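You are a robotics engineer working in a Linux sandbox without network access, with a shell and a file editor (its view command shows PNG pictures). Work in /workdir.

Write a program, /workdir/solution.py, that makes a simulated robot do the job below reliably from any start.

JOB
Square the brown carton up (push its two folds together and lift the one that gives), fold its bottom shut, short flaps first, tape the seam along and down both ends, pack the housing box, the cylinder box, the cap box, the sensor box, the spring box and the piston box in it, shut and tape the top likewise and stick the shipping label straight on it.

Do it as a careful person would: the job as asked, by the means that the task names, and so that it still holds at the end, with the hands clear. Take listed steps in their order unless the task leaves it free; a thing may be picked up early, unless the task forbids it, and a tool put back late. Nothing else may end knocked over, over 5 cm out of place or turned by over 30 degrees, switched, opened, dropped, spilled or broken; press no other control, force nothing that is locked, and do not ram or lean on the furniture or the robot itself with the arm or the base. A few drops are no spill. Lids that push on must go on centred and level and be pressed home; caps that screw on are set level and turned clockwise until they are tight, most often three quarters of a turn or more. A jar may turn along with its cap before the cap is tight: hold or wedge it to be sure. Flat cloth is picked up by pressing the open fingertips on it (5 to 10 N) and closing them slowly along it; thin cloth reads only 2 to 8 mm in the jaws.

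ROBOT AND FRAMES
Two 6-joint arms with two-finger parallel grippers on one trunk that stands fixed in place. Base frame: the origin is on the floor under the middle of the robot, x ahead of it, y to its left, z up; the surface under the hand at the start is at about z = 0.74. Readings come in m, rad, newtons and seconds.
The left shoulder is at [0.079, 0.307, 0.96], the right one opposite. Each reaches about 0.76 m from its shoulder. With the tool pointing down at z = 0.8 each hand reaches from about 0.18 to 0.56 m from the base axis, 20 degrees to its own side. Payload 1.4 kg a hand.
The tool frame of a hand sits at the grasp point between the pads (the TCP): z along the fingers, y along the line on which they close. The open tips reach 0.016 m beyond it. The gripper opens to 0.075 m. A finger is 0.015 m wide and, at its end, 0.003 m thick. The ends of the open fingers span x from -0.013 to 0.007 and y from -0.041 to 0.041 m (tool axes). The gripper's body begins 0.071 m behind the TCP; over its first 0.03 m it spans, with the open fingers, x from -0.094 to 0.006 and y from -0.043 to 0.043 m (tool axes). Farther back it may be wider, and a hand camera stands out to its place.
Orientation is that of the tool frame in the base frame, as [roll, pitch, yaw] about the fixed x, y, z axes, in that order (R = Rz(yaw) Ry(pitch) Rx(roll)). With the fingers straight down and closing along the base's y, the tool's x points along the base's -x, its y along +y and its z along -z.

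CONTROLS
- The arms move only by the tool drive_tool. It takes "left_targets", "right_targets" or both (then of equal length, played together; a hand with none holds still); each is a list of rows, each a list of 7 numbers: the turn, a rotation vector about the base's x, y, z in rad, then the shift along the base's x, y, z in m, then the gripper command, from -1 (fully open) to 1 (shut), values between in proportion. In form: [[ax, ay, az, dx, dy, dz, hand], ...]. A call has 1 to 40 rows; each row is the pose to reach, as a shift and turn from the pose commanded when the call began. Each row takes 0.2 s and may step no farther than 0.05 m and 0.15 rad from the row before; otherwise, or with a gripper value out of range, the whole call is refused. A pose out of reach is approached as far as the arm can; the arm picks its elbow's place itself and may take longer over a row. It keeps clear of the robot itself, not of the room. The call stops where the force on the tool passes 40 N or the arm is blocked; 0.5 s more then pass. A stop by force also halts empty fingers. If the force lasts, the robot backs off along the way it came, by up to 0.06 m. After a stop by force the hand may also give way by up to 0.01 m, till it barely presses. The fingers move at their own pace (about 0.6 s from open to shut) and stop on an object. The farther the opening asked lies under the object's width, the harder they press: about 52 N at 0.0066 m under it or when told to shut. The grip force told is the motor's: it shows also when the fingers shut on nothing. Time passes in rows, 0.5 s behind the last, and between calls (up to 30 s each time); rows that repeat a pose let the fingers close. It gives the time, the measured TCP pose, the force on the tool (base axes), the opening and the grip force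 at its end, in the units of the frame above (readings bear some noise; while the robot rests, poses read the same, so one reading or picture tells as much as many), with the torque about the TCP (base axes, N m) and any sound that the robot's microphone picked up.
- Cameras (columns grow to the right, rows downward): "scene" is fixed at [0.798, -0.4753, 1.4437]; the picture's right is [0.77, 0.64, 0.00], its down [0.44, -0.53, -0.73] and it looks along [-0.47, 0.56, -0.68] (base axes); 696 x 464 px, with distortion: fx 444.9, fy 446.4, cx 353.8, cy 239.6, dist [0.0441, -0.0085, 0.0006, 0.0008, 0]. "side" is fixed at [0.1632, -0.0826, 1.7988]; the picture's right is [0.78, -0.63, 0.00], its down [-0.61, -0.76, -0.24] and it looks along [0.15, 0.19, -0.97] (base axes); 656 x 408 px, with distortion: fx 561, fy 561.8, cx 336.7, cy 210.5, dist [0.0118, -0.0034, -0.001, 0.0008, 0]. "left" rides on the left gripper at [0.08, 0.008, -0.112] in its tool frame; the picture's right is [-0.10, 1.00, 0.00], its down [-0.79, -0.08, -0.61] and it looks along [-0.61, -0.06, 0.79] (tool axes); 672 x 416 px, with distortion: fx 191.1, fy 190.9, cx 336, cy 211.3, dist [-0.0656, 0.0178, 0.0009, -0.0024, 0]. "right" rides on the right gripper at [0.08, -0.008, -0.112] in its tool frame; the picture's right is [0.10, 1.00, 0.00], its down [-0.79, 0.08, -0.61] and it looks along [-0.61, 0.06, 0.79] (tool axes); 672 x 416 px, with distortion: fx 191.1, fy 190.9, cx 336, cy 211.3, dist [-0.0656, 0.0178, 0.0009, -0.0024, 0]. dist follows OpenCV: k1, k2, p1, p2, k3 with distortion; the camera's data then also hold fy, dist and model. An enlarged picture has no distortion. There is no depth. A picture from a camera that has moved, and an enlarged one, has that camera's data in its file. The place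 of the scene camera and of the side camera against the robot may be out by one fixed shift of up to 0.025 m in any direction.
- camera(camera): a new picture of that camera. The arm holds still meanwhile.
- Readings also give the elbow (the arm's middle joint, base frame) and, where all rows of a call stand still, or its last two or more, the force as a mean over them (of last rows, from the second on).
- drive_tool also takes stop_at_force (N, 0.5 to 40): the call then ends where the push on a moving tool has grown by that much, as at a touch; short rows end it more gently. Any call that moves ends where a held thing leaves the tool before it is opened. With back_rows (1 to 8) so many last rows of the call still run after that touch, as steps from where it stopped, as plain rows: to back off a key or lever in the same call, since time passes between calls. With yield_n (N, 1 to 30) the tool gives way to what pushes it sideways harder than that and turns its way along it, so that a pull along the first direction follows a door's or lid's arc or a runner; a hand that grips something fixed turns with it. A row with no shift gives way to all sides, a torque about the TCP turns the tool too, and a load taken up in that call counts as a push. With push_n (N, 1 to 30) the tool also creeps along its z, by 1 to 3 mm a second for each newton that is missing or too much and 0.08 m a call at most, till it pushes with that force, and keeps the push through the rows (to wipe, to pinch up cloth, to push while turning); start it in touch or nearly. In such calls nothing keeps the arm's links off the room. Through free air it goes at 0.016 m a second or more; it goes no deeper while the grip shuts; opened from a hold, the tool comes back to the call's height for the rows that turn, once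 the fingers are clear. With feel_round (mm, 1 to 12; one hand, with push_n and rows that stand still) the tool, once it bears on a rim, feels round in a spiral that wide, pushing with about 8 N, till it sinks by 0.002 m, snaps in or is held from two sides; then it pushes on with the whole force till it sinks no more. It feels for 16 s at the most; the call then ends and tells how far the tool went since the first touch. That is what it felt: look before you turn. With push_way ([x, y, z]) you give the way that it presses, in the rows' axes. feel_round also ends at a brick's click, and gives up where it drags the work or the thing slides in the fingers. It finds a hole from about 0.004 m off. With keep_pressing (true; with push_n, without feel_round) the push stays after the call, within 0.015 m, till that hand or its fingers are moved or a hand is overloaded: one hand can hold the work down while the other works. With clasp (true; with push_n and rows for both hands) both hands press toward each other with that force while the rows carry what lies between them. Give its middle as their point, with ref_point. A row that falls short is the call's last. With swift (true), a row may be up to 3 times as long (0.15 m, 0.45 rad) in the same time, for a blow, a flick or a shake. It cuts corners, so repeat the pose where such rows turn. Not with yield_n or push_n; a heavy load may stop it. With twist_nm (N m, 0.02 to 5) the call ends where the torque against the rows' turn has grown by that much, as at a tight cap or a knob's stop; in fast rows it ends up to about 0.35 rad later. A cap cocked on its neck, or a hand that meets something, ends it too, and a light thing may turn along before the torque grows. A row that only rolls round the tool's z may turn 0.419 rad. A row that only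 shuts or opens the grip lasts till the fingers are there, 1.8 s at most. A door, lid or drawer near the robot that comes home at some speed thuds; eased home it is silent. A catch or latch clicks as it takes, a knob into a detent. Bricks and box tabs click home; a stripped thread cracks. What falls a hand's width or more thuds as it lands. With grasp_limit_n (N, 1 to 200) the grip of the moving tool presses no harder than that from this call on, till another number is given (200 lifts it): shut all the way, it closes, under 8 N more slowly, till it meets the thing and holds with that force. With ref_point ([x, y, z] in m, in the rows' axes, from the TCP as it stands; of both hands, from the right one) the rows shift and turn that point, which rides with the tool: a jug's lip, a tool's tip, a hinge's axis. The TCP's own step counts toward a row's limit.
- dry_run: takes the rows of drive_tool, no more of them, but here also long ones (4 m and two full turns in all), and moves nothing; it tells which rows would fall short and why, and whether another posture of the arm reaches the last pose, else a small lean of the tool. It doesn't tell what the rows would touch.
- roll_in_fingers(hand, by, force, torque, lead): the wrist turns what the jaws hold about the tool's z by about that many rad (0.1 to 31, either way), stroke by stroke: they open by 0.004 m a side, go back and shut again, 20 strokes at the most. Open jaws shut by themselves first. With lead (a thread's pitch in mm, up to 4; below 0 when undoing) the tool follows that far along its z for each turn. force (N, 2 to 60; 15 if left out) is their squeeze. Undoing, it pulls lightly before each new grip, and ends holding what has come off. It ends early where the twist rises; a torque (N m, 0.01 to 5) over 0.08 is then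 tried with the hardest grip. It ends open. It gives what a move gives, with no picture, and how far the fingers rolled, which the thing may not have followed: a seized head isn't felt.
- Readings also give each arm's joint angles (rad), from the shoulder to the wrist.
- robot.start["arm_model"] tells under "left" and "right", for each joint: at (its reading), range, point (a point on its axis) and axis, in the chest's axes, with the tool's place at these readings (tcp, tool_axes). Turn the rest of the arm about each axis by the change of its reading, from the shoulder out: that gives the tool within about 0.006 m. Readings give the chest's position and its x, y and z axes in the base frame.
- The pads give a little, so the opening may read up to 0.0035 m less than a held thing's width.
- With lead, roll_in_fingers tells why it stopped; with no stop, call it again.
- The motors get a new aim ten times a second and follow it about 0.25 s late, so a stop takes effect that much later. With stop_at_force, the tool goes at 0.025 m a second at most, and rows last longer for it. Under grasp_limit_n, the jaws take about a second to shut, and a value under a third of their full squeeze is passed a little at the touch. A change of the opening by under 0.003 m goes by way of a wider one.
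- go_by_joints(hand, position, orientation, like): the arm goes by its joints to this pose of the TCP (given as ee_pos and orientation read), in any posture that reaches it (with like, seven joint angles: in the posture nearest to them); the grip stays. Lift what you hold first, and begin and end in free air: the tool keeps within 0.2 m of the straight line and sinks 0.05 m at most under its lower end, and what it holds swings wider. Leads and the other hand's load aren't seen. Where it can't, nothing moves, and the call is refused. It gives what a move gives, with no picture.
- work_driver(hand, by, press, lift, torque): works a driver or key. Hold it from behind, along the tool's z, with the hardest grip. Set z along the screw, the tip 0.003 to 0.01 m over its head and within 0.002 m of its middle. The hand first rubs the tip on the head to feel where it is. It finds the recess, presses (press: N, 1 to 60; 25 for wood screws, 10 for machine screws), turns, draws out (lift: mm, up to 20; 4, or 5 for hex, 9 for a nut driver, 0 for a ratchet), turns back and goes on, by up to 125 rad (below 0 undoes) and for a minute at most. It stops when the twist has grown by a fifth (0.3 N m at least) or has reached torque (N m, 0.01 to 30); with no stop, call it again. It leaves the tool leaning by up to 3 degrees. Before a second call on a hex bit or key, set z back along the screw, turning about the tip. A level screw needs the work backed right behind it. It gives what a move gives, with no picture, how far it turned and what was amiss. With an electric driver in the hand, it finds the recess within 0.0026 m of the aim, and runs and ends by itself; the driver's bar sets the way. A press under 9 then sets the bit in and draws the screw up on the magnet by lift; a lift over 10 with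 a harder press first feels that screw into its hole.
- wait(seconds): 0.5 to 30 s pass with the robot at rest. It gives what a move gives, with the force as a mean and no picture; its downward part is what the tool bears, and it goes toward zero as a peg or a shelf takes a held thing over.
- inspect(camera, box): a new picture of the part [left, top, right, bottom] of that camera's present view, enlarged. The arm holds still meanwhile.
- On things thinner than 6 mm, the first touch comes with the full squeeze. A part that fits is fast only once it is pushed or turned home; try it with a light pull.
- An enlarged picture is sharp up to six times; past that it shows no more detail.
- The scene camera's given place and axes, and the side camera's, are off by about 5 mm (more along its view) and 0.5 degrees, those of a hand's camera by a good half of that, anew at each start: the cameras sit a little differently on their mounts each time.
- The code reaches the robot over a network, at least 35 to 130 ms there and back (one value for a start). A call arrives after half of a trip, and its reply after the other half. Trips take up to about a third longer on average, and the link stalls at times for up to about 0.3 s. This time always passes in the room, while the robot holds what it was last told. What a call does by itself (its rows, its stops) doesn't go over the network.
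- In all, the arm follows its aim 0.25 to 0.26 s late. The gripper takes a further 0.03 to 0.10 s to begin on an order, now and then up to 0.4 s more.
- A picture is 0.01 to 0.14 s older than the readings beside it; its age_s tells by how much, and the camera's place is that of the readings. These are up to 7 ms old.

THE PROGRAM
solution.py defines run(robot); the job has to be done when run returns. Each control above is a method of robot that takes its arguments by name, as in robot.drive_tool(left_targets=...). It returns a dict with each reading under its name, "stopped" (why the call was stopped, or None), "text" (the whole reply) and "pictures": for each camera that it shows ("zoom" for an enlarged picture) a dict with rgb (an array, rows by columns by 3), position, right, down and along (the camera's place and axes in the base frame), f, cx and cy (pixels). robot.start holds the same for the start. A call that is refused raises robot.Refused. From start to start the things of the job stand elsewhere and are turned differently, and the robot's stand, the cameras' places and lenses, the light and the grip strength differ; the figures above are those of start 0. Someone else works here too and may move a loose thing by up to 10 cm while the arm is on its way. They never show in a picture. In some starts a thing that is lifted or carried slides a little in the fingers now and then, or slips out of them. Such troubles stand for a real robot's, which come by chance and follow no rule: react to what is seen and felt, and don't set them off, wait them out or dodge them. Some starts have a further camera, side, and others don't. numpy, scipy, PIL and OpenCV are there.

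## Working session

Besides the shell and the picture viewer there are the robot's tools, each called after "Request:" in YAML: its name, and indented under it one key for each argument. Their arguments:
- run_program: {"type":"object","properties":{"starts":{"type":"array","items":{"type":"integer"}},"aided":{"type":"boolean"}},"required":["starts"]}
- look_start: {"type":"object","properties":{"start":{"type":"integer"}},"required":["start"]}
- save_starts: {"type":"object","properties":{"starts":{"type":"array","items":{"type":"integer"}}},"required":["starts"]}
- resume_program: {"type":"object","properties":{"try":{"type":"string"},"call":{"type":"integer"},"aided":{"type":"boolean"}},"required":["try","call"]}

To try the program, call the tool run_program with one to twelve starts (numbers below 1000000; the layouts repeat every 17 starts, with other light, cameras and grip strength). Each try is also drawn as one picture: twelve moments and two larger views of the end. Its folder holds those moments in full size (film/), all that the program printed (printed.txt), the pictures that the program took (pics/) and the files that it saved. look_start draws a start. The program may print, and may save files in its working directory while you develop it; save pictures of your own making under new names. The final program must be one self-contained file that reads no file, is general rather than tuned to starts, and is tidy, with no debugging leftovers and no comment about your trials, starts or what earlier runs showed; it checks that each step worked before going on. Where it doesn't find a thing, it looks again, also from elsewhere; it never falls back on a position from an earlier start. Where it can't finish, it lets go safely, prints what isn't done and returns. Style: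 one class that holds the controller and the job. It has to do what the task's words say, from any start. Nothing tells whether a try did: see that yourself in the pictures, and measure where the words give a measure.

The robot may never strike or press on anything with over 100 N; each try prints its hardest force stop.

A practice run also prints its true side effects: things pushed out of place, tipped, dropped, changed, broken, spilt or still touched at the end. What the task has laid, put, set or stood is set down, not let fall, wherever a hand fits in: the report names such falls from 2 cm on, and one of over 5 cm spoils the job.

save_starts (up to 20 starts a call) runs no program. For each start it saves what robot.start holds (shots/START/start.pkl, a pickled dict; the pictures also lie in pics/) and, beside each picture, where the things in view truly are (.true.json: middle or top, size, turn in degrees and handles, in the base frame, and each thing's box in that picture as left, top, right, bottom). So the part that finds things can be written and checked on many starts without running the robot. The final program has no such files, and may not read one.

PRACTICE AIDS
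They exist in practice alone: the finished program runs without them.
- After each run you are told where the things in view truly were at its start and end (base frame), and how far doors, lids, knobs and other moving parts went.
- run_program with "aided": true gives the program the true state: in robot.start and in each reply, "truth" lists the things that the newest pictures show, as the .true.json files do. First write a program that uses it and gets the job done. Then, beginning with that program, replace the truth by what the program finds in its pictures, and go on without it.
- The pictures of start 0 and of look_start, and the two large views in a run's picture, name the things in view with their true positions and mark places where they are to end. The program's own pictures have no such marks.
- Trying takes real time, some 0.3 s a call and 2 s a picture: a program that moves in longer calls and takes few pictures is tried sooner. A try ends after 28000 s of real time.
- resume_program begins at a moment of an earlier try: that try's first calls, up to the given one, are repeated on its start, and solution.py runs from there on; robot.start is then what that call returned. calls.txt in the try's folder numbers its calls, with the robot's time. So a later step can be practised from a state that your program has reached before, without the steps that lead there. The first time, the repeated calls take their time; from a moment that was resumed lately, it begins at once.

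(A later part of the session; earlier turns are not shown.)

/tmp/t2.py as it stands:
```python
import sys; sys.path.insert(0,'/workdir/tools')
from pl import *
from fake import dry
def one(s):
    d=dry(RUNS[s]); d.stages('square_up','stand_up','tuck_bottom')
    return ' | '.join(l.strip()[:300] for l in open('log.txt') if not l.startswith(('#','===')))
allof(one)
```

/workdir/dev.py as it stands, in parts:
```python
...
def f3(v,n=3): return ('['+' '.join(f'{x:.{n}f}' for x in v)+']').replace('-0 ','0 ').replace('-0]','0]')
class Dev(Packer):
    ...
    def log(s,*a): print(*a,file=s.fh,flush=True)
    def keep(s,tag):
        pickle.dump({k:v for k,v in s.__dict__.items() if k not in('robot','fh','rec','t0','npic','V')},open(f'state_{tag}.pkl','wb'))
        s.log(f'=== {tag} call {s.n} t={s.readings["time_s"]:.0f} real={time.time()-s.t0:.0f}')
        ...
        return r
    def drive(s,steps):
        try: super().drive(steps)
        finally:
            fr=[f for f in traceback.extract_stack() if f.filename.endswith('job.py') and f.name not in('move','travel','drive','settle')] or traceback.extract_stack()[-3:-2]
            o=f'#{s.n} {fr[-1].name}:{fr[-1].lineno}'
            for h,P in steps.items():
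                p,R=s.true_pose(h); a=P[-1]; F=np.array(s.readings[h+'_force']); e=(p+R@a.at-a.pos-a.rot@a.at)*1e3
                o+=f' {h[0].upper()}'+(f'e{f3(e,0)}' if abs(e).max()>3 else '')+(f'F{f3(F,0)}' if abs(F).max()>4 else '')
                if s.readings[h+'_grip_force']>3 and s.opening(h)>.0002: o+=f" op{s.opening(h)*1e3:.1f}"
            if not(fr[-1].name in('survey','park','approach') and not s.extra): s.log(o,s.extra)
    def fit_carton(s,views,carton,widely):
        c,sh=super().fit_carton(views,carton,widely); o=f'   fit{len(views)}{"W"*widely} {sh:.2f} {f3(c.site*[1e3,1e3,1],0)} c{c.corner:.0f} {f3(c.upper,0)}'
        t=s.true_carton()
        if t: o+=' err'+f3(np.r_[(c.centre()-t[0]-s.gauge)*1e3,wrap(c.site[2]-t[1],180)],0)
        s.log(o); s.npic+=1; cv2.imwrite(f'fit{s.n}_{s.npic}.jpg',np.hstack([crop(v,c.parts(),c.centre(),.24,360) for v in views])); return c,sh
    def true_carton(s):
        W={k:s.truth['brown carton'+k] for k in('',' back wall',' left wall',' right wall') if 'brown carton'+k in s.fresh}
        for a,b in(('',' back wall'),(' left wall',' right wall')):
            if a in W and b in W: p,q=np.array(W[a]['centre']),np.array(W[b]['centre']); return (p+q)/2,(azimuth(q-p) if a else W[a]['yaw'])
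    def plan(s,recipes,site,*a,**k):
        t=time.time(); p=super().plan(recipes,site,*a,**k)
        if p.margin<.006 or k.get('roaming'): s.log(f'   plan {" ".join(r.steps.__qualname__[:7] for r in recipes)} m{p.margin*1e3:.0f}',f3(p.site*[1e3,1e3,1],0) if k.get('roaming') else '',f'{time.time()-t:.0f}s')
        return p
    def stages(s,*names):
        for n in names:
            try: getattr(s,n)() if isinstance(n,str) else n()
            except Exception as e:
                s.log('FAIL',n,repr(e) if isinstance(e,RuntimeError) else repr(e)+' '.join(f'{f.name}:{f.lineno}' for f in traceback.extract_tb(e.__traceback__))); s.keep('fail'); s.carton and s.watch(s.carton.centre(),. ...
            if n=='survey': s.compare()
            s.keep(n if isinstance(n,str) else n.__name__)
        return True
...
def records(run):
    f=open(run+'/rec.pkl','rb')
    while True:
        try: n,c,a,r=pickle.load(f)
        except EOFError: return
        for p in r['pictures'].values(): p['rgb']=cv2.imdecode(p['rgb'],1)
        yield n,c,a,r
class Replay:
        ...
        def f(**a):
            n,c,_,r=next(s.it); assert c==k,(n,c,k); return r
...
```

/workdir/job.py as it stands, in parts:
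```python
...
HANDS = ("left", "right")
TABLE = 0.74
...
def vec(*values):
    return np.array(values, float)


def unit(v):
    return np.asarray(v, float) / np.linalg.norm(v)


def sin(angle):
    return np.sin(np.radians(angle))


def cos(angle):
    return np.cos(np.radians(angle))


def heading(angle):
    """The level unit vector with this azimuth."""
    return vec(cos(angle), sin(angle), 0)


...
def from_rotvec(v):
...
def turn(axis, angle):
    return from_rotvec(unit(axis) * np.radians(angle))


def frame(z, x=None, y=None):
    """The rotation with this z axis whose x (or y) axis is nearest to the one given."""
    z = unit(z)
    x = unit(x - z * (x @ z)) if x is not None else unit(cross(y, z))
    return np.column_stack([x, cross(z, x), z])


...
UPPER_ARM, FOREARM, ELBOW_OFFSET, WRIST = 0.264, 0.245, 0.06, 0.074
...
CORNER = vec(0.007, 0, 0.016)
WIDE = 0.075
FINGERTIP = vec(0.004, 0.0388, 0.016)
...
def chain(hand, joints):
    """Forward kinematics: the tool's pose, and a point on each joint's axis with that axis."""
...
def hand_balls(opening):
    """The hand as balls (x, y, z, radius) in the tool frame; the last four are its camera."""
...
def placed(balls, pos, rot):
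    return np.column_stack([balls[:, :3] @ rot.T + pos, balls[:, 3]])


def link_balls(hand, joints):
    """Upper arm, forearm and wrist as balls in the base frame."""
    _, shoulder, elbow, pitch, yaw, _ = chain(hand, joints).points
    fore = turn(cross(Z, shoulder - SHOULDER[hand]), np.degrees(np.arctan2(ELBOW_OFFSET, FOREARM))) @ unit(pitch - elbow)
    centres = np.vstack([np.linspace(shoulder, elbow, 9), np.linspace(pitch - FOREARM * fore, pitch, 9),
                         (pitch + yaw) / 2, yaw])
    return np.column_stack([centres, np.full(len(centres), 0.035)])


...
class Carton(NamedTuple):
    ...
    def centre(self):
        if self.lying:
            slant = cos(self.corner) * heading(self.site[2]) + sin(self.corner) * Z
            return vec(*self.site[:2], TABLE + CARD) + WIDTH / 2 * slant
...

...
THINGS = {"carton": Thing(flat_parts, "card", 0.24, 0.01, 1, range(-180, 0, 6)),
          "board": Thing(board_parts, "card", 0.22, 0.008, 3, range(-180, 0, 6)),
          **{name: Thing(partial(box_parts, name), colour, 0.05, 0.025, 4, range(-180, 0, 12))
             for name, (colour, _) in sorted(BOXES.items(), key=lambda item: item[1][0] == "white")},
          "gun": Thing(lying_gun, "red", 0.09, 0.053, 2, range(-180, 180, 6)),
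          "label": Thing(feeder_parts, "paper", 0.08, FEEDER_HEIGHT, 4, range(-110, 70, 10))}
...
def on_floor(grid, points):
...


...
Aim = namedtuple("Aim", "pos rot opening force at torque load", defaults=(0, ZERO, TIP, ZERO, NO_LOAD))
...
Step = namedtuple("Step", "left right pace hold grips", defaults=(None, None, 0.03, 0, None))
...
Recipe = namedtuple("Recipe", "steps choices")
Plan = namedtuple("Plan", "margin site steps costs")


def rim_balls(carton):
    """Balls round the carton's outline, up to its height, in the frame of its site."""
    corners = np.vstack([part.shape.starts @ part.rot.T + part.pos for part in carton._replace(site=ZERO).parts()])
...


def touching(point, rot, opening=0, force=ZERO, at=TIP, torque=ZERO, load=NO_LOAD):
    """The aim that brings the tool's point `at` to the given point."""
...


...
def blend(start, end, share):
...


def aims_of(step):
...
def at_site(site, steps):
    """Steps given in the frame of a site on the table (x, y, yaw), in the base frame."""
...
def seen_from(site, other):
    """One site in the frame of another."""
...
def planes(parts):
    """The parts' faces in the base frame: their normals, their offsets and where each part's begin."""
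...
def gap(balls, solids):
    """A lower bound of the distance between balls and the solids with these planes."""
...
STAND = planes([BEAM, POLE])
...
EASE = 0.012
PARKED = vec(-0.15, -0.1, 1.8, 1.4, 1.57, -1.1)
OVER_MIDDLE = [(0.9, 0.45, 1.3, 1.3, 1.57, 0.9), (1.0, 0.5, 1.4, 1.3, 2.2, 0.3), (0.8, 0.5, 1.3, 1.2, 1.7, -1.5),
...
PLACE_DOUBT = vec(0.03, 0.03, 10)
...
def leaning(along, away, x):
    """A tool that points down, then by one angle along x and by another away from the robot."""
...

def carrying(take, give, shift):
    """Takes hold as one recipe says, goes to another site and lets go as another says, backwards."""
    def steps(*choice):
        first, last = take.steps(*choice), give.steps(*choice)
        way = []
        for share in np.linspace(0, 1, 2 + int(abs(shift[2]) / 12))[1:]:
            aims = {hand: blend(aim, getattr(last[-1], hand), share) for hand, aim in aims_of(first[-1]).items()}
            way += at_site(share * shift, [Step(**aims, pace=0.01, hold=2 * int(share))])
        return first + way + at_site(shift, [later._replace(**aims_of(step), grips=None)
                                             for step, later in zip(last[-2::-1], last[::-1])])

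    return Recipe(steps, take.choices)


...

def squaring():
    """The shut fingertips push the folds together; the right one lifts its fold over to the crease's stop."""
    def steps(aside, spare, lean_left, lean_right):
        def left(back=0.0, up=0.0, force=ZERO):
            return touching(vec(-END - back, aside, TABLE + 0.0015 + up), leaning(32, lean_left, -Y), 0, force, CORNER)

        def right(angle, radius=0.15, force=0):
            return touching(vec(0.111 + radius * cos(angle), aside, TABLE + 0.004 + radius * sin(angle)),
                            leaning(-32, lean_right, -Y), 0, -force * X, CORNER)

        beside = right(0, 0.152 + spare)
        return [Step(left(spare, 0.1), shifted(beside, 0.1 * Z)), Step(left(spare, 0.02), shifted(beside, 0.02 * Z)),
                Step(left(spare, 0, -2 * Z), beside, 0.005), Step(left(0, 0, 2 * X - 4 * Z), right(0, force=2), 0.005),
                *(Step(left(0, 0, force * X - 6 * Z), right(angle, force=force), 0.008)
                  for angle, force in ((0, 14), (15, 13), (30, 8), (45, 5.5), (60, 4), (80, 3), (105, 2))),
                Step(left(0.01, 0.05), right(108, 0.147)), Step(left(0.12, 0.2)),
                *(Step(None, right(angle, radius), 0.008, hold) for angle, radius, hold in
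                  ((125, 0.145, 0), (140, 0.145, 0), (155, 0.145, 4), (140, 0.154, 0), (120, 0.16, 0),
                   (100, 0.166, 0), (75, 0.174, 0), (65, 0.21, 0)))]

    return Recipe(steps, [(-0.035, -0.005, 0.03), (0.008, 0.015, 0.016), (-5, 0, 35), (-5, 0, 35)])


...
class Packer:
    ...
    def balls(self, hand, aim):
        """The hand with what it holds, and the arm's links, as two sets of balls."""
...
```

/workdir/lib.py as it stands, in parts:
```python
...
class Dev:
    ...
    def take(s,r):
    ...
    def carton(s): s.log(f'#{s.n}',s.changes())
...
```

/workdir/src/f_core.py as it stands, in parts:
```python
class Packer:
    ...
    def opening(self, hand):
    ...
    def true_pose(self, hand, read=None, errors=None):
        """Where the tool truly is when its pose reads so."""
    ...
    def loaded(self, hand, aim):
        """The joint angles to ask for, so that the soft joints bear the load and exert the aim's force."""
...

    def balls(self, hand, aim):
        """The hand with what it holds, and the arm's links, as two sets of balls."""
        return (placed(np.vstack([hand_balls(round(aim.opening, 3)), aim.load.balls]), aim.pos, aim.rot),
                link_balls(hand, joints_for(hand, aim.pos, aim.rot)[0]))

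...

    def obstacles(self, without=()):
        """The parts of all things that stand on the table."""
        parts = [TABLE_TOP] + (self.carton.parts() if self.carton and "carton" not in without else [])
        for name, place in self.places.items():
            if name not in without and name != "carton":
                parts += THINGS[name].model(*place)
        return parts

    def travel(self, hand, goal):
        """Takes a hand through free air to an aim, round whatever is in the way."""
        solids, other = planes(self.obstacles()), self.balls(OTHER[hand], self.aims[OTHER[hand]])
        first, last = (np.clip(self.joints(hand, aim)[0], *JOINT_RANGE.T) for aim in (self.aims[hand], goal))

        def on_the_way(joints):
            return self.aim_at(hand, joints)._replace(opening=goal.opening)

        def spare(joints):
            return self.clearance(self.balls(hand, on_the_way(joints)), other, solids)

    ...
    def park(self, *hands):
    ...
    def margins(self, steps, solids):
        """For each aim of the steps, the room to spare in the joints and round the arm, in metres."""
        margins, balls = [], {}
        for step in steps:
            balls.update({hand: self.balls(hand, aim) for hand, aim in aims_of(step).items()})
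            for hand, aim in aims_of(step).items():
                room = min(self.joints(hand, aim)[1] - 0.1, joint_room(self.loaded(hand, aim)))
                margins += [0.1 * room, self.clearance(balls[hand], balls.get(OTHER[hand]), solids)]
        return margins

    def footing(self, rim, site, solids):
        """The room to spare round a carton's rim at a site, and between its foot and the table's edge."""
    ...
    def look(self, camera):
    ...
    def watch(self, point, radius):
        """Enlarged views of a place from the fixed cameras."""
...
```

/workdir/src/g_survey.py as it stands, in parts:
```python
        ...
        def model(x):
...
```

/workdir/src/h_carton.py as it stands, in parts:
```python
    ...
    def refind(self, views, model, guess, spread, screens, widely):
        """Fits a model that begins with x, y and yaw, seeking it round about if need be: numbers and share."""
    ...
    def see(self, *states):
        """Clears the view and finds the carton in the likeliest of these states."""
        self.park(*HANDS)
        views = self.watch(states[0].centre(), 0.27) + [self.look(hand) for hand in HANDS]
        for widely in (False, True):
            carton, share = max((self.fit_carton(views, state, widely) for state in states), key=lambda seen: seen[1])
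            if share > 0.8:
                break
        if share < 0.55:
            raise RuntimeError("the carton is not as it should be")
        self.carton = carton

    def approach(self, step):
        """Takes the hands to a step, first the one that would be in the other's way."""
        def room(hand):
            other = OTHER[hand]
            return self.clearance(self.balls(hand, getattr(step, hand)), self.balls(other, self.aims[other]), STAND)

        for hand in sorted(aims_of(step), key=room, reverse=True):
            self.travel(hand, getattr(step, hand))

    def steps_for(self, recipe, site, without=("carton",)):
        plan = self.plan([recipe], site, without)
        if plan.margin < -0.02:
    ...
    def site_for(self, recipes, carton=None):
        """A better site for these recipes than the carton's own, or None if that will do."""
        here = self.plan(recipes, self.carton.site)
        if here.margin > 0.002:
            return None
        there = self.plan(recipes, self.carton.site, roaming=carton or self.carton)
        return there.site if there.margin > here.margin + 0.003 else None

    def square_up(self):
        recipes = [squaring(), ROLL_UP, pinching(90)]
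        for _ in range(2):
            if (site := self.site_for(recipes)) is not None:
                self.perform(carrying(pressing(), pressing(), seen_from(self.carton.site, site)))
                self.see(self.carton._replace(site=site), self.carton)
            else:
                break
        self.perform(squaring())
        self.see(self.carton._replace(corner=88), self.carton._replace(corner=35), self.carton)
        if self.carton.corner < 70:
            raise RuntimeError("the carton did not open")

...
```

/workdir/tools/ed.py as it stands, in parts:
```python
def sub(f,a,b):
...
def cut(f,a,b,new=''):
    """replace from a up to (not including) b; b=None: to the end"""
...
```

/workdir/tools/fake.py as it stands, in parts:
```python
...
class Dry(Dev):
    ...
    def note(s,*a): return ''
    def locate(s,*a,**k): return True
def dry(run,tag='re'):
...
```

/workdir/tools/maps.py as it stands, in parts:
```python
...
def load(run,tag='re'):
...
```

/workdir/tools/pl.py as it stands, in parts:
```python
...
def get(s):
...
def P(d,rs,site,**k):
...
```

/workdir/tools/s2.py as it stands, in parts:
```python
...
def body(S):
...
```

Request:
run_program:
  starts: [17,30,22]
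  aided: true

```text
start 17: the program ran to its end; ended at 179 s after 53 calls; force stops 0; side effects: pk carton back is still touched; pk carton left is still touched; picture: runs/050_start17/film.png
truly, at the start (base frame, m): brown carton middle [0.281, 0.073, 0.742], turned -26.0 degrees; housing box middle [0.398, 0.46, 0.763], turned -86.0 degrees; brown carton inside top [0.263, 0.038, 0.818], turned -26.0 degrees; cylinder box middle [0.402, 0.33, 0.765], turned -91.0 degrees; cap box middle [0.318, 0.458, 0.766], turned -89.0 degrees; sensor box middle [0.322, 0.328, 0.761], turned -85.0 degrees; spring box middle [0.245, 0.455, 0.762], turned -84.0 degrees; piston box middle [0.249, 0.325, 0.763], turned -90.0 degrees; shipping label middle [0.441, -0.294, 0.815], turned -120.0 degrees; brown carton left wall middle [0.25, 0.089, 0.748], turned to 2.0 degrees (shut 90.0, open 0.0); brown carton left bottom flap middle [0.214, 0.017, 0.748], turned to 0.0 degrees (shut 90.0, open 0.0); brown carton front bottom flap middle [0.244, -0.002, 0.742], turned to 0.0 degrees (shut 90.0, open 0.0); brown carton left top flap middle [0.285, 0.161, 0.748], turned to 0.0 degrees (shut 90.0, open 0.0); brown carton front top flap middle [0.318, 0.149, 0.742], turned to 0.0 degrees (shut 90.0, open 0.0); brown carton back wall middle [0.415, 0.007, 0.751], turned to 178.0 degrees (shut 90.0, open 0.0); brown carton back bottom flap middle [0.378, -0.068, 0.751], turned to 0.0 degrees (shut 90.0, open 0.0)
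truly, at the end (base frame, m): brown carton middle [0.281, 0.074, 0.742], turned -26.0 degrees; housing box middle [0.398, 0.46, 0.763], turned -86.0 degrees; brown carton inside top [0.264, 0.038, 0.819], turned -26.0 degrees; cylinder box middle [0.402, 0.33, 0.765], turned -91.0 degrees; cap box middle [0.318, 0.458, 0.766], turned -89.0 degrees; sensor box middle [0.322, 0.328, 0.761], turned -85.0 degrees; spring box middle [0.245, 0.455, 0.762], turned -84.0 degrees; piston box middle [0.249, 0.325, 0.763], turned -90.0 degrees; shipping label middle [0.441, -0.294, 0.815], turned -120.0 degrees; brown carton right wall middle [0.447, -0.009, 0.744], turned to 2.0 degrees (shut 90.0, open 0.0); brown carton left wall middle [0.25, 0.089, 0.749], turned to 2.0 degrees (shut 90.0, open 0.0); brown carton back wall middle [0.415, 0.007, 0.751], turned to 178.0 degrees (shut 90.0, open 0.0); brown carton left top flap middle [0.285, 0.161, 0.749], turned to 0.0 degrees (shut 90.0, open 0.0); brown carton right top flap middle [0.482, 0.063, 0.744], turned to 0.0 degrees (shut 90.0, open 0.0); brown carton back top flap middle [0.453, 0.082, 0.751], turned to 0.0 degrees (shut 90.0, open 0.0); brown carton front top flap middle [0.318, 0.149, 0.742], turned to 0.1 degrees (shut 90.0, open 0.0)
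truly, parts that move: brown carton left wall turns from 90 (shut) to 0 (open) degrees: 2 at the start, 2 to 2 on the way, 2 at the end; brown carton left bottom flap turns from 90 (shut) to 0 (open) degrees: 0 at the start, 0 to 0 on the way, 0 at the end; brown carton front bottom flap turns from 90 (shut) to 0 (open) degrees: 0 at the start, 0 to 0 on the way, 0 at the end; brown carton left top flap turns from 90 (shut) to 0 (open) degrees: 0 at the start, 0 to 0 on the way, 0 at the end; brown carton front top flap turns from 90 (shut) to 0 (open) degrees: 0 at the start, 0 to 0.1 on the way, 0.1 at the end; brown carton back wall turns from 90 (shut) to 0 (open) degrees: 178 at the start, 178 to 178 on the way, 178 at the end; brown carton back bottom flap turns from 90 (shut) to 0 (open) degrees: 0 at the start, 0 to 0 on the way, 0 at the end; brown carton right bottom flap turns from 90 (shut) to 0 (open) degrees: -0 at the start, -0 to -0 on the way, -0 at the end

start 30: the program ran to its end; ended at 245 s after 72 calls; force stops 0; side effects: none; picture: runs/050_start30/film.png
truly, at the start (base frame, m): brown carton middle [0.44, 0.041, 0.742], turned -99.0 degrees; housing box middle [0.477, 0.444, 0.763], turned -75.0 degrees; brown carton inside top [0.401, 0.046, 0.819], turned -99.0 degrees; cylinder box middle [0.506, 0.317, 0.765], turned -80.0 degrees; cap box middle [0.399, 0.426, 0.766], turned -78.0 degrees; sensor box middle [0.428, 0.299, 0.761], turned -74.0 degrees; spring box middle [0.328, 0.41, 0.762], turned -73.0 degrees; piston box middle [0.357, 0.283, 0.763], turned -79.0 degrees; shipping label middle [0.555, -0.285, 0.815], turned -74.0 degrees; order board middle [0.41, 0.359, 0.744], turned -77.0 degrees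; brown carton back bottom flap middle [0.335, -0.095, 0.751], turned to 0.0 degrees (shut 90.0, open 0.0); brown carton front bottom flap middle [0.357, 0.053, 0.742], turned to 0.0 degrees (shut 90.0, open 0.0); brown carton left bottom flap middle [0.367, 0.087, 0.749], turned to 0.0 degrees (shut 90.0, open 0.0); brown carton right bottom flap middle [0.333, -0.13, 0.744], turned to -0.0 degrees (shut 90.0, open 0.0); brown carton back wall middle [0.418, -0.108, 0.751], turned to 178.0 degrees (shut 90.0, open 0.0); brown carton left wall middle [0.446, 0.075, 0.749], turned to 2.0 degrees (shut 90.0, open 0.0)
truly, at the end (base frame, m): brown carton middle [0.377, -0.005, 0.742], turned -94.0 degrees; housing box middle [0.477, 0.444, 0.763], turned -75.0 degrees; brown carton inside top [0.337, -0.002, 0.819], turned -94.0 degrees; cylinder box middle [0.506, 0.317, 0.765], turned -80.0 degrees; cap box middle [0.399, 0.426, 0.766], turned -78.0 degrees; sensor box middle [0.428, 0.299, 0.761], turned -74.0 degrees; spring box middle [0.328, 0.41, 0.762], turned -73.0 degrees; piston box middle [0.357, 0.283, 0.763], turned -79.0 degrees; shipping label middle [0.555, -0.285, 0.815], turned -74.0 degrees; red tape gun middle [0.386, -0.369, 0.769], turned -89.0 degrees; order board middle [0.41, 0.359, 0.744], turned -77.0 degrees; brown carton right bottom flap middle [0.285, -0.184, 0.744], turned to 0.0 degrees (shut 90.0, open 0.0); brown carton back bottom flap middle [0.283, -0.149, 0.751], turned to 0.0 degrees (shut 90.0, open 0.0); brown carton back wall middle [0.367, -0.154, 0.751], turned to 178.0 degrees (shut 90.0, open 0.0); brown carton right top flap middle [0.444, -0.194, 0.744], turned to 0.0 degrees (shut 90.0, open 0.0); brown carton back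 top flap middle [0.451, -0.16, 0.751], turned to -0.0 degrees (shut 90.0, open 0.0)
truly, parts that move: brown carton back bottom flap turns from 90 (shut) to 0 (open) degrees: 0 at the start, 0 to 0 on the way, 0 at the end; brown carton front bottom flap turns from 90 (shut) to 0 (open) degrees: 0 at the start, 0 to 0.1 on the way, 0.1 at the end; brown carton left bottom flap turns from 90 (shut) to 0 (open) degrees: 0 at the start, 0 to 0 on the way, 0 at the end; brown carton right bottom flap turns from 90 (shut) to 0 (open) degrees: -0 at the start, -0 to -0 on the way, 0 at the end; brown carton back wall turns from 90 (shut) to 0 (open) degrees: 178 at the start, 178 to 178 on the way, 178 at the end; brown carton left wall turns from 90 (shut) to 0 (open) degrees: 2 at the start, 2 to 2 on the way, 2 at the end; brown carton right wall turns from 90 (shut) to 0 (open) degrees: 2 at the start, 2 to 2 on the way, 2 at the end; brown carton back top flap turns from 90 (shut) to 0 (open) degrees: -0 at the start, -0 to -0 on the way, -0 at the end

start 22: the program ran to its end; ended at 323 s after 96 calls; force stops 0; side effects: none; picture: runs/050_start22/film.png
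truly, at the start (base frame, m): housing box middle [0.559, 0.381, 0.763], turned -103.0 degrees; brown carton inside top [0.429, 0.017, 0.818], turned -93.0 degrees; cylinder box middle [0.526, 0.255, 0.765], turned -108.0 degrees; cap box middle [0.482, 0.401, 0.766], turned -106.0 degrees; sensor box middle [0.449, 0.275, 0.761], turned -102.0 degrees; spring box middle [0.411, 0.42, 0.762], turned -101.0 degrees; piston box middle [0.378, 0.294, 0.763], turned -107.0 degrees; shipping label middle [0.593, -0.413, 0.815], turned -107.0 degrees; brown carton back bottom flap middle [0.376, -0.13, 0.751], turned to 0.0 degrees (shut 90.0, open 0.0); brown carton front bottom flap middle [0.385, 0.019, 0.742], turned to 0.0 degrees (shut 90.0, open 0.0); brown carton left bottom flap middle [0.391, 0.054, 0.748], turned to 0.0 degrees (shut 90.0, open 0.0); brown carton back wall middle [0.459, -0.135, 0.751], turned to 178.0 degrees (shut 90.0, open 0.0); brown carton left wall middle [0.47, 0.049, 0.748], turned to 2.0 degrees (shut 90.0, open 0.0); order board middle [0.46, 0.337, 0.744], turned -105.0 degrees; brown carton back top flap middle [0.543, -0.14, 0.751], turned to 0.0 degrees (shut 90.0, open 0.0); brown carton front top flap middle [0.552, 0.009, 0.742], turned to 0.0 degrees (shut 90.0, open 0.0)
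truly, at the end (base frame, m): brown carton middle [0.313, 0.014, 0.861], turned -82.0 degrees; housing box middle [0.559, 0.381, 0.763], turned -103.0 degrees; brown carton inside top [0.389, 0.024, 0.901], turned -82.0 degrees; cylinder box middle [0.526, 0.255, 0.765], turned -108.0 degrees; cap box middle [0.482, 0.401, 0.766], turned -106.0 degrees; sensor box middle [0.449, 0.275, 0.761], turned -102.0 degrees; spring box middle [0.411, 0.42, 0.762], turned -101.0 degrees; piston box middle [0.378, 0.294, 0.763], turned -107.0 degrees; shipping label middle [0.593, -0.413, 0.815], turned -107.0 degrees; brown carton left wall middle [0.375, 0.133, 0.861], turned to 88.4 degrees (shut 90.0, open 0.0); brown carton left bottom flap middle [0.379, 0.096, 0.899], turned to 96.1 degrees (shut 90.0, open 0.0); red tape gun middle [0.435, -0.464, 0.769], turned -80.0 degrees; order board middle [0.46, 0.337, 0.744], turned -105.0 degrees; brown carton left top flap middle [0.375, 0.133, 0.782], turned to 1.2 degrees (shut 90.0, open 0.0); brown carton right wall middle [0.404, -0.088, 0.861], turned to 88.4 degrees (shut 90.0, open 0.0); brown carton front bottom flap middle [0.314, 0.014, 0.945], turned to 0.6 degrees (shut 90.0, open 0.0)
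truly, parts that move: brown carton back bottom flap turns from 90 (shut) to 0 (open) degrees: 0 at the start, 0 to 0.1 on the way, 0.1 at the end; brown carton front bottom flap turns from 90 (shut) to 0 (open) degrees: 0 at the start, 0 to 0.6 on the way, 0.6 at the end; brown carton left bottom flap turns from 90 (shut) to 0 (open) degrees: 0 at the start, 0 to 172 on the way, 96.1 at the end; brown carton back wall turns from 90 (shut) to 0 (open) degrees: 178 at the start, 45 to 178 on the way, 91.6 at the end; brown carton left wall turns from 90 (shut) to 0 (open) degrees: 2 at the start, 2 to 90.7 on the way, 88.4 at the end; brown carton back top flap turns from 90 (shut) to 0 (open) degrees: 0 at the start, 0 to 0.1 on the way, 0.1 at the end; brown carton front top flap turns from 90 (shut) to 0 (open) degrees: 0 at the start, 0 to 0 on the way, 0 at the end; brown carton left top flap turns from 90 (shut) to 0 (open) degrees: 0 at the start, 0 to 1.2 on the way, 1.2 at the end
```

```bash
cd /workdir; for s in 17 30 22; do echo "-- $s"; cut -c1-200 runs/050_start$s/log.txt; done
```

```text
-- 17
err  car[1 6 0] boa[0 11 0] hou[0 9 0] cyl[1 8 -1] cap[0 8 0] spr[-1 4 -1] pis[0 7 0] sen[0 7 0] gun[4 8 0] lab[2 8 0]
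=== survey call 45 t=128 real=109
   plan squarin rolling pinchin m-110  5s
   plan squarin rolling pinchin m11 [347 95 -98] 10s
   fit2 0.65 [282 81 -26] c2 [0 1 -1 0] err[-1 2 0 0]
#51 perform:1316 Le[-132 -16 -4] Re[126 105 -2]F[-9 -6 7]  !! left hand out of reach, approached as far as the arm can: row 11 (row 11: the arm would meet the robot's body; short by 0.004 m and 0.017 
FAIL square_up RuntimeError('a move ended early (out of reach)')
=== fail call 51 t=179 real=151
-- 30
err  car[-5 1 0] boa[-4 6 1] hou[-4 3 -1] cyl[-4 2 -1] cap[-4 4 0] spr[-6 2 2] pis[-5 2 0] sen[-5 2 -2] gun[-7 1 0] lab[-8 2 -1]
=== survey call 45 t=125 real=104
   plan squarin rolling pinchin m0  7s
   plan squarin rolling pinchin m6 [355 15 -100] 18s
   fit2 0.74 [434 43 -99] c2 [0 1 -3 0] err[0 1 0 0]
#50 perform:1316 L R carton[382 22 742 -97 0]
#51 park:1016 L gun[384 -371 769 -82 0]
   fit4 0.85 [378 23 -97] c2 [1 1 -2 1] err[2 0 0 0]
   fit4 0.13 [451 17 -96] c2 [-1 2 -3 0] err[76 -7 0 1]
   fit2 0.77 [374 22 -97] c2 [1 1 -1 3] err[-1 -1 0 0]
#61 perform:1316 Le[-9 -14 -3] Re[2 14 11]F[5 -1 1] carton[377 -5 742 -94 0]
#62 perform:1316 L R 
#63 perform:1316 L RF[-4 1 -3] 
#64 perform:1316 L R 
#66 park:1016 R gun[386 -369 769 -89 0]
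   fit4 0.26 [372 -4 -95] c97 [0 1 -1 3] err[7 84 71 -1]
   fit4 0.86 [372 -4 -94] c2 [2 2 -1 2] err[1 0 0 0]
   fit4 0.87 [372 -4 -94] c2 [2 2 -1 1] err[1 0 0 0]
FAIL square_up RuntimeError('the carton did not open')
=== fail call 70 t=244 real=201
-- 22
err  car[3 1 0] boa[2 5 1] hou[2 4 0] cyl[2 3 0] cap[1 4 0] spr[1 1 -2] pis[50 117 0] sen[1 2 1] gun[5 0 0] lab[3 2 1]
=== survey call 45 t=126 real=106
   fit2 0.71 [470 15 -93] c3 [0 1 -3 0] err[-1 1 0 0]
#50 perform:1316 Le[-2 6 -3]F[0 7 7] Re[-4 9 4] carton[469 23 745 -93 1] lw=56
#51 perform:1316 L Re[13 9 40]F[-3 -4 8] carton[481 44 742 -93 0]
#52 perform:1316 L R carton[468 31 742 -95 0] lw=86
#53 perform:1316 L R 
   fit4 0.82 [471 32 -95] c86 [-1 0 -1 -3] err[-1 1 0 0]
   fit4 0.25 [471 32 -95] c30 [1 2 -4 -2] err[-6 -58 -37 0]
   fit4 0.27 [470 35 -95] c2 [0 1 -3 -1] err[-8 -65 -72 0]
=== square_up call 59 t=198 real=157
   fit2 0.81 [472 32 -95] c86 [0 0 1 -2] err[0 2 0 0]
#64 perform:1316 L R carton[382 43 890 -91 90] lw=84
#65 perform:1316 LF[5 0 -1] R carton[390 45 861 -72 90] lw=62
   fit4 0.27 [470 39 -84] c77 [3 0 8 -2]
   fit4 0.34 [470 36 -79] c61 [2 -1 3 -1]
   fit4 0.08 [473 41 -99] c78 [0 0 1 -2]
   fit4W 0.52 [481 36 -79] c69 [2 1 8 -1]
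   fit4W 0.87 [470 32 -72] c62 [2 0 -1 -1]
   fit4W 0.15 [569 24 -99] c78 [1 -1 1 -2]
=== stand_up call 71 t=239 real=189
   plan tucking pinchin m12 [396 21 -84] 5s
   fit2 0.65 [473 33 -72] c65 [0 1 -1 -2] err[4 2 0 0]
#77 perform:1316 L op2.4 R op2.5 
#78 perform:1316 LF[-7 4 -4] R carton[315 11 861 -83 90] lw=91
   fit4 0.83 [395 21 -83] c92 [1 2 -2 0] err[0 0 0 0]
   fit4 0.13 [470 31 -77] c83 [-1 1 -1 -2] err[75 10 0 7]
   fit2 0.81 [393 21 -84] c91 [0 0 0 0] err[-2 1 0 -1]
#89 perform:1316 Le[-4 6 0] Re[-1 -5 1] carton[313 14 861 -82 90] lbf=172 rbf=172 lw=88
#90 perform:1316 L R lbf=96 rbf=96
   fit4 0.86 [393 23 -82] c89 [97 0 96 0] err[-1 1 0 0]
=== tuck_bottom call 96 t=323 real=248
```

```bash
cd /workdir && ls runs/050_start30 runs/050_start30/film | head -50; python - <<'E'
import sys; sys.path.insert(0,'/workdir/tools')
from maps import *
for n,c,a,r in records('runs/050_start17'):
    if n==51: print([l for l in r['text'].split('\n') if 'reach' in l]); print(r['left_ee_pos'],r['left_joint angles'])
d=load('050_start17','fail'); t,l=d.balls('left',d.aims['left']); print(gap(t,planes([BEAM])),gap(t,planes([POLE])),gap(l[-3:],STAND), t[-1], l[-1])
E
```

```text
runs/050_start30:
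calls.txt
film
film.png
fit49_1.jpg
fit56_2.jpg
fit56_3.jpg
fit60_4.jpg
fit70_5.jpg
fit70_6.jpg
fit70_7.jpg
job.py
log.txt
pics
printed.txt
rec.pkl
solution.py
state_fail.pkl
state_survey.pkl

runs/050_start30/film:
00_0s.png
01_13s.png
02_32s.png
03_46s.png
04_61s.png
05_77s.png
06_102s.png
07_119s.png
08_163s.png
09_190s.png
10_224s.png
11_245s.png
["left hand out of reach, approached as far as the arm can: row 11 (row 11: the arm would meet the robot's body; short by 0.004 m and 0.017 rad)"]
[0.2345, 0.1196, 0.7694] [0.705, 0.133, 0.0, 2.716, 0.063, 1.679, 1.826]
0.02253441426263141 0.15134646515952913 0.0474160206912278 [0.17153441 0.05692376 0.87247742 0.019     ] [0.21819598 0.17349745 0.92994891 0.035     ]
```

View /workdir/runs/050_start30/film.png

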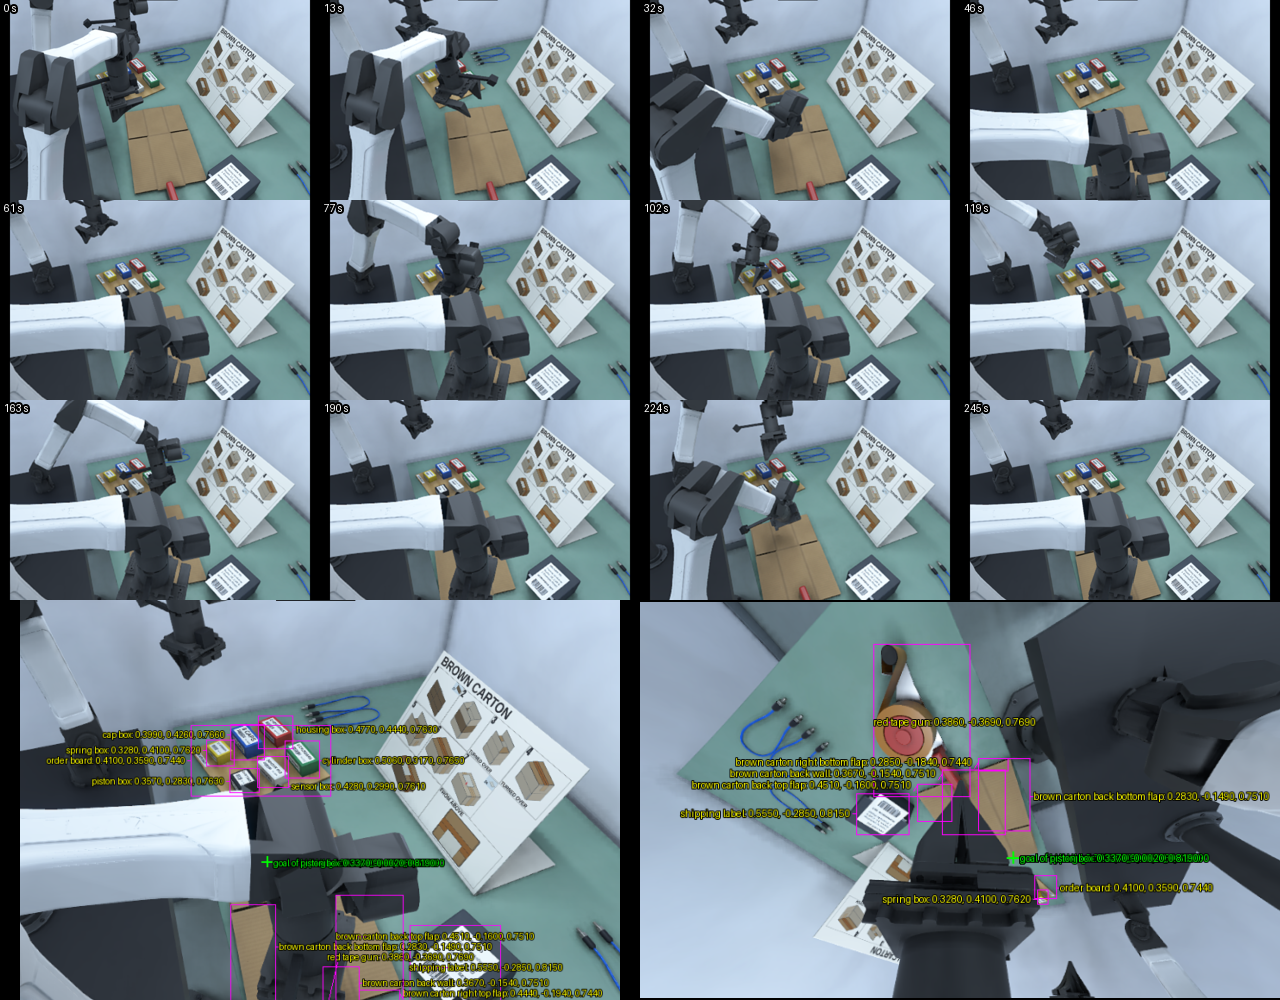

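```bash
cd /workdir && python - <<'E'
import sys; sys.path.insert(0,'/workdir/tools')
from ed import *
cut('b_arm','def link_balls',None,'''def link_balls(arm):
    """Upper arm, forearm and wrist as balls in the base frame."""
    _, shoulder, elbow, pitch, yaw, _ = arm.points
    fore = from_rotvec(arm.axes[1] * np.arctan2(ELBOW_OFFSET, FOREARM)) @ unit(pitch - elbow)
    shares = np.arange(9)[:, None] / 8
    centres = np.vstack([shoulder + shares * (elbow - shoulder), pitch - (1 - shares) * FOREARM * fore,
                         (pitch + yaw) / 2, yaw])
    return np.column_stack([centres, np.full(len(centres), 0.035)])


def apart(balls, others):
    return (cdist(balls[:, :3], others[:, :3]) - balls[:, 3:] - others[:, 3]).min()


''')
sub('d_aims','Plan = namedtuple("Plan", "margin site steps costs")\n','''Plan = namedtuple("Plan", "margin site steps costs")

# An arm as balls: the hand with its load where it truly is, the hand where it is told to go, and the links.
Body = namedtuple("Body", "hand told links")
''')
cut('f_core','    def balls(self','    def obstacles(','''    def body(self, hand, aim):
        balls, arm = hand_balls(round(aim.opening, 3)), chain(hand, self.loaded(hand, aim))
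        return Body(placed(np.vstack([balls, aim.load.balls]), aim.pos, aim.rot),
                    placed(balls, arm.tcp, arm.rot), link_balls(arm))

    def clearance(self, own, other, solids):
        """The room to spare between one arm's body and the other's, the stand, walls and solids."""
        real = np.vstack([own.hand, own.links])
        least = min(gap(np.vstack([own.hand, own.told, own.links[-3:]]), STAND) - 0.015, gap(real, solids),
                    (on_floor(self.room, real) - real[:, 3]).min())
        if other:
            least = min(least, apart(real, np.vstack([other.hand, other.links])) - 0.01,
                        apart(own.links, np.vstack(other[1:])) - 0.05, apart(own.told, other.links) - 0.05)
        return least

''')
import re
for f in('src/f_core.py','src/g_survey.py','src/h_carton.py'):
    s=open(f).read(); open(f,'w').write(s.replace('self.balls(','self.body('))
sub('f_core','np.vstack(self.body(hand, Aim(*self.true_pose(hand), self.opening(hand))))','np.vstack(self.body(hand, Aim(*self.true_pose(hand), self.opening(hand)))[::2])')
sub('f_core','''        margins, balls = [], {}
        for step in steps:
            balls.update(''','''        margins, bodies = [], {}
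        for step in steps:
            bodies.update(''')
sub('f_core','self.clearance(balls[hand], balls.get(','self.clearance(bodies[hand], bodies.get(')
sub('d_aims','PARKED = vec(-0.15, -0.1, 1.8, 1.4, 1.57, -1.1)','PARKED = vec(-0.25, -0.1, 1.9, 1.34, 1.57, -0.25)')
cut('e_moves','def carrying(','def squaring','''def watching(height):
    """Each hand turns its camera to a point at this height from its own side."""
    def steps(*choice):
        aims = []
        for side, (around, above, distance) in ((1, choice[:3]), (-1, choice[3:])):
            back = cos(above) * heading(side * around) + sin(above) * Z
            rot = frame(-back, x=heading(side * (around + 90))) @ turn(Y, 10)
            aims.append(touching(height * Z + distance * back, rot, WIDE, at=EYE))
        return [Step(*aims)]

    return Recipe(steps, [(70, 115, 180), (25, 42, 65), (0.33, 0.4, 0.48)] * 2)


def carrying(take, give, shift, friction=0.0):
    """Takes hold as one recipe says, goes to another site and lets go as another says, backwards."""
    def steps(*choice):
        first, last = take.steps(*choice), give.steps(*choice)
        way = first[-1:]
        for share in np.linspace(0, 1, 4 + int(abs(shift[2]) / 15))[1:]:
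            aims = {hand: blend(aim, getattr(last[-1], hand), share) for hand, aim in aims_of(first[-1]).items()}
            for hand, aim in aims_of(*at_site(share * shift, [Step(**aims)])).items():
                aims[hand] = aim._replace(force=aim.force + friction * unit(aim.pos - getattr(way[-1], hand).pos))
            way.append(Step(**aims, pace=0.01, hold=2 * int(share)))
        return first + way[1:] + at_site(shift, [later._replace(**aims_of(step), grips=None)
                                                 for step, later in zip(last[::-1], last[-1:] + last[::-1])])

    return Recipe(steps, take.choices)


def pressing():
    """Both hands press on the flat carton, so that it slides along with them."""
    def steps(*choice):
        def both(height, force, **how):
            return Step(*(touching(vec(x, y, TABLE + height), leaning(along, away, heading(yaw)), 0, -force * Z)
                          for x, y, along, away, yaw in (choice[:5], choice[5:])), **how)

        return [both(0.1, 0), both(0.025, 0), both(0.008, 4, pace=0.005, hold=1)]

    return Recipe(steps, [(-0.08, -0.05, 0.02), (-0.04, 0, 0.04), (-15, 15, 35), (-10, 10, 40), (-150, -90, -30),
                          (0.13, 0.19, 0.23), (-0.04, 0, 0.04), (-35, -15, 15), (-10, 10, 40), (-150, -90, -30)])


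''')
sub('b_arm','WIDE = 0.075','EYE = vec(0.08, 0, -0.112)\nWIDE = 0.075')
sub('a_geom','return np.asarray(v, float) / np.linalg.norm(v)','return np.asarray(v, float) / (np.linalg.norm(v) + 1e-12)')
sub('h_carton','''        self.park(*HANDS)
        views = self.watch(states[0].centre(), 0.27) + [self.look(hand) for hand in HANDS]
''','''        x, y, height = states[0].centre()
        self.carton = states[0]
        self.approach(*at_site((x, y, 0), self.steps_for(watching(height), (x, y, 0), ())))
        views = self.watch(states[0].centre(), 0.27) + [self.look(hand) for hand in HANDS]
''')
sub('h_carton','''        self.carton = carton

''','''        self.carton = carton
        for name in ("gun", "board"):
            self.update(name, views)

    def update(self, name, views, widely=False):
        """Corrects a thing's place by the views; tells whether they show it."""
        place, share = self.refind(views, lambda x: THINGS[name].model(*x), self.places[name], PLACE_DOUBT,
                                   self.obstacles([name, "board"])[1:], widely)
        if share > 0.65:
            self.places[name] = place
        return share > 0.65

''')
sub('h_carton','"""Clears the view and finds the carton in the likeliest of these states."""','"""Looks at the carton with all cameras and finds it in the likeliest of these states."""')
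sub('h_carton','''        here = self.plan(recipes, self.carton.site)
        if here.margin > 0.002:
            return None
        there = self.plan(recipes, self.carton.site, roaming=carton or self.carton)
        return there.site if there.margin > here.margin + 0.003 else None
''','''        carton = carton or self.carton
        here = min(self.plan(recipes, carton.site).margin,
                   *self.footing(rim_balls(carton), carton.site, planes(self.obstacles(["carton"]))))
        if here > 0.002:
            return None
        there = self.plan(recipes, carton.site, roaming=carton)
        return there.site if there.margin > here + 0.003 else None
''')
sub('h_carton','seen_from(self.carton.site, site)))\n                self.see','seen_from(self.carton.site, site), 1.8))\n                self.see')
sub('h_carton','for _ in range(2):\n            if (site','for _ in range(3):\n            if (site')
sub('dev.py','''    def drive(s,steps):
''','''    chunk=40
    def drive(s,steps):
        n=len(next(iter(steps.values()))); k=40 if any(f.name=='travel' for f in traceback.extract_stack()) else s.chunk
        for i in range(0,n,k): s.drive1({h:P[i:i+k] for h,P in steps.items()})
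    after=None
    def drive1(s,steps):
''')
sub('dev.py',"and not s.extra): s.log(o,s.extra)","and not s.extra):\n                s.log(o,s.extra)\n                if s.after: s.after()")
sub('dev.py',"'npic','V')","'npic','V','chunk','after')")
sub('dev.py',"o=f'#{s.n} {fr[-1].name}:{fr[-1].lineno}'","o=f'#{s.n} {fr[-1].name[:7]}'")
sub('dev.py',"        s.log(o); s.npic+=1;","        if sh>.45 or len(views)<3: s.log(o)\n        s.npic+=1;")
sub('tools/fake.py',"def locate(s,*a,**k)","def update(s,*a,**k)")
E
python tools/lint.py; python /tmp/t2.py 0 13
cat > solution.py <<'E'
import sys; sys.path.insert(0,'/workdir')
from dev import *
def run(robot):
    d=Dev(robot,'/workdir/runs/050_start22/state_square_up.pkl'); d.chunk=5
    def after():
        t=d.true_carton()
        if t: d.log('     ',*[f3(turn(Z,-t[1])@(p+R@CORNER-t[0]-d.gauge)*1e3,0) for p,R in map(d.true_pose,HANDS)])
    d.after=after
    d.stages('stand_up')
E
```

```text
undefined: set() {'lying', 'site', 'upper', 'lower', 'corner'} 1390 lines
0 plan squarin rolling pinchin m-110  3s | plan squarin rolling pinchin m11 [348 94 -101] 8s | plan tucking pinchin m12 [342 8 -95] 6s
13 plan squarin rolling pinchin m-1  3s | plan squarin rolling pinchin m6 [359 19 -100] 18s | plan tucking pinchin m12 [357 17 -99] 6s
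```

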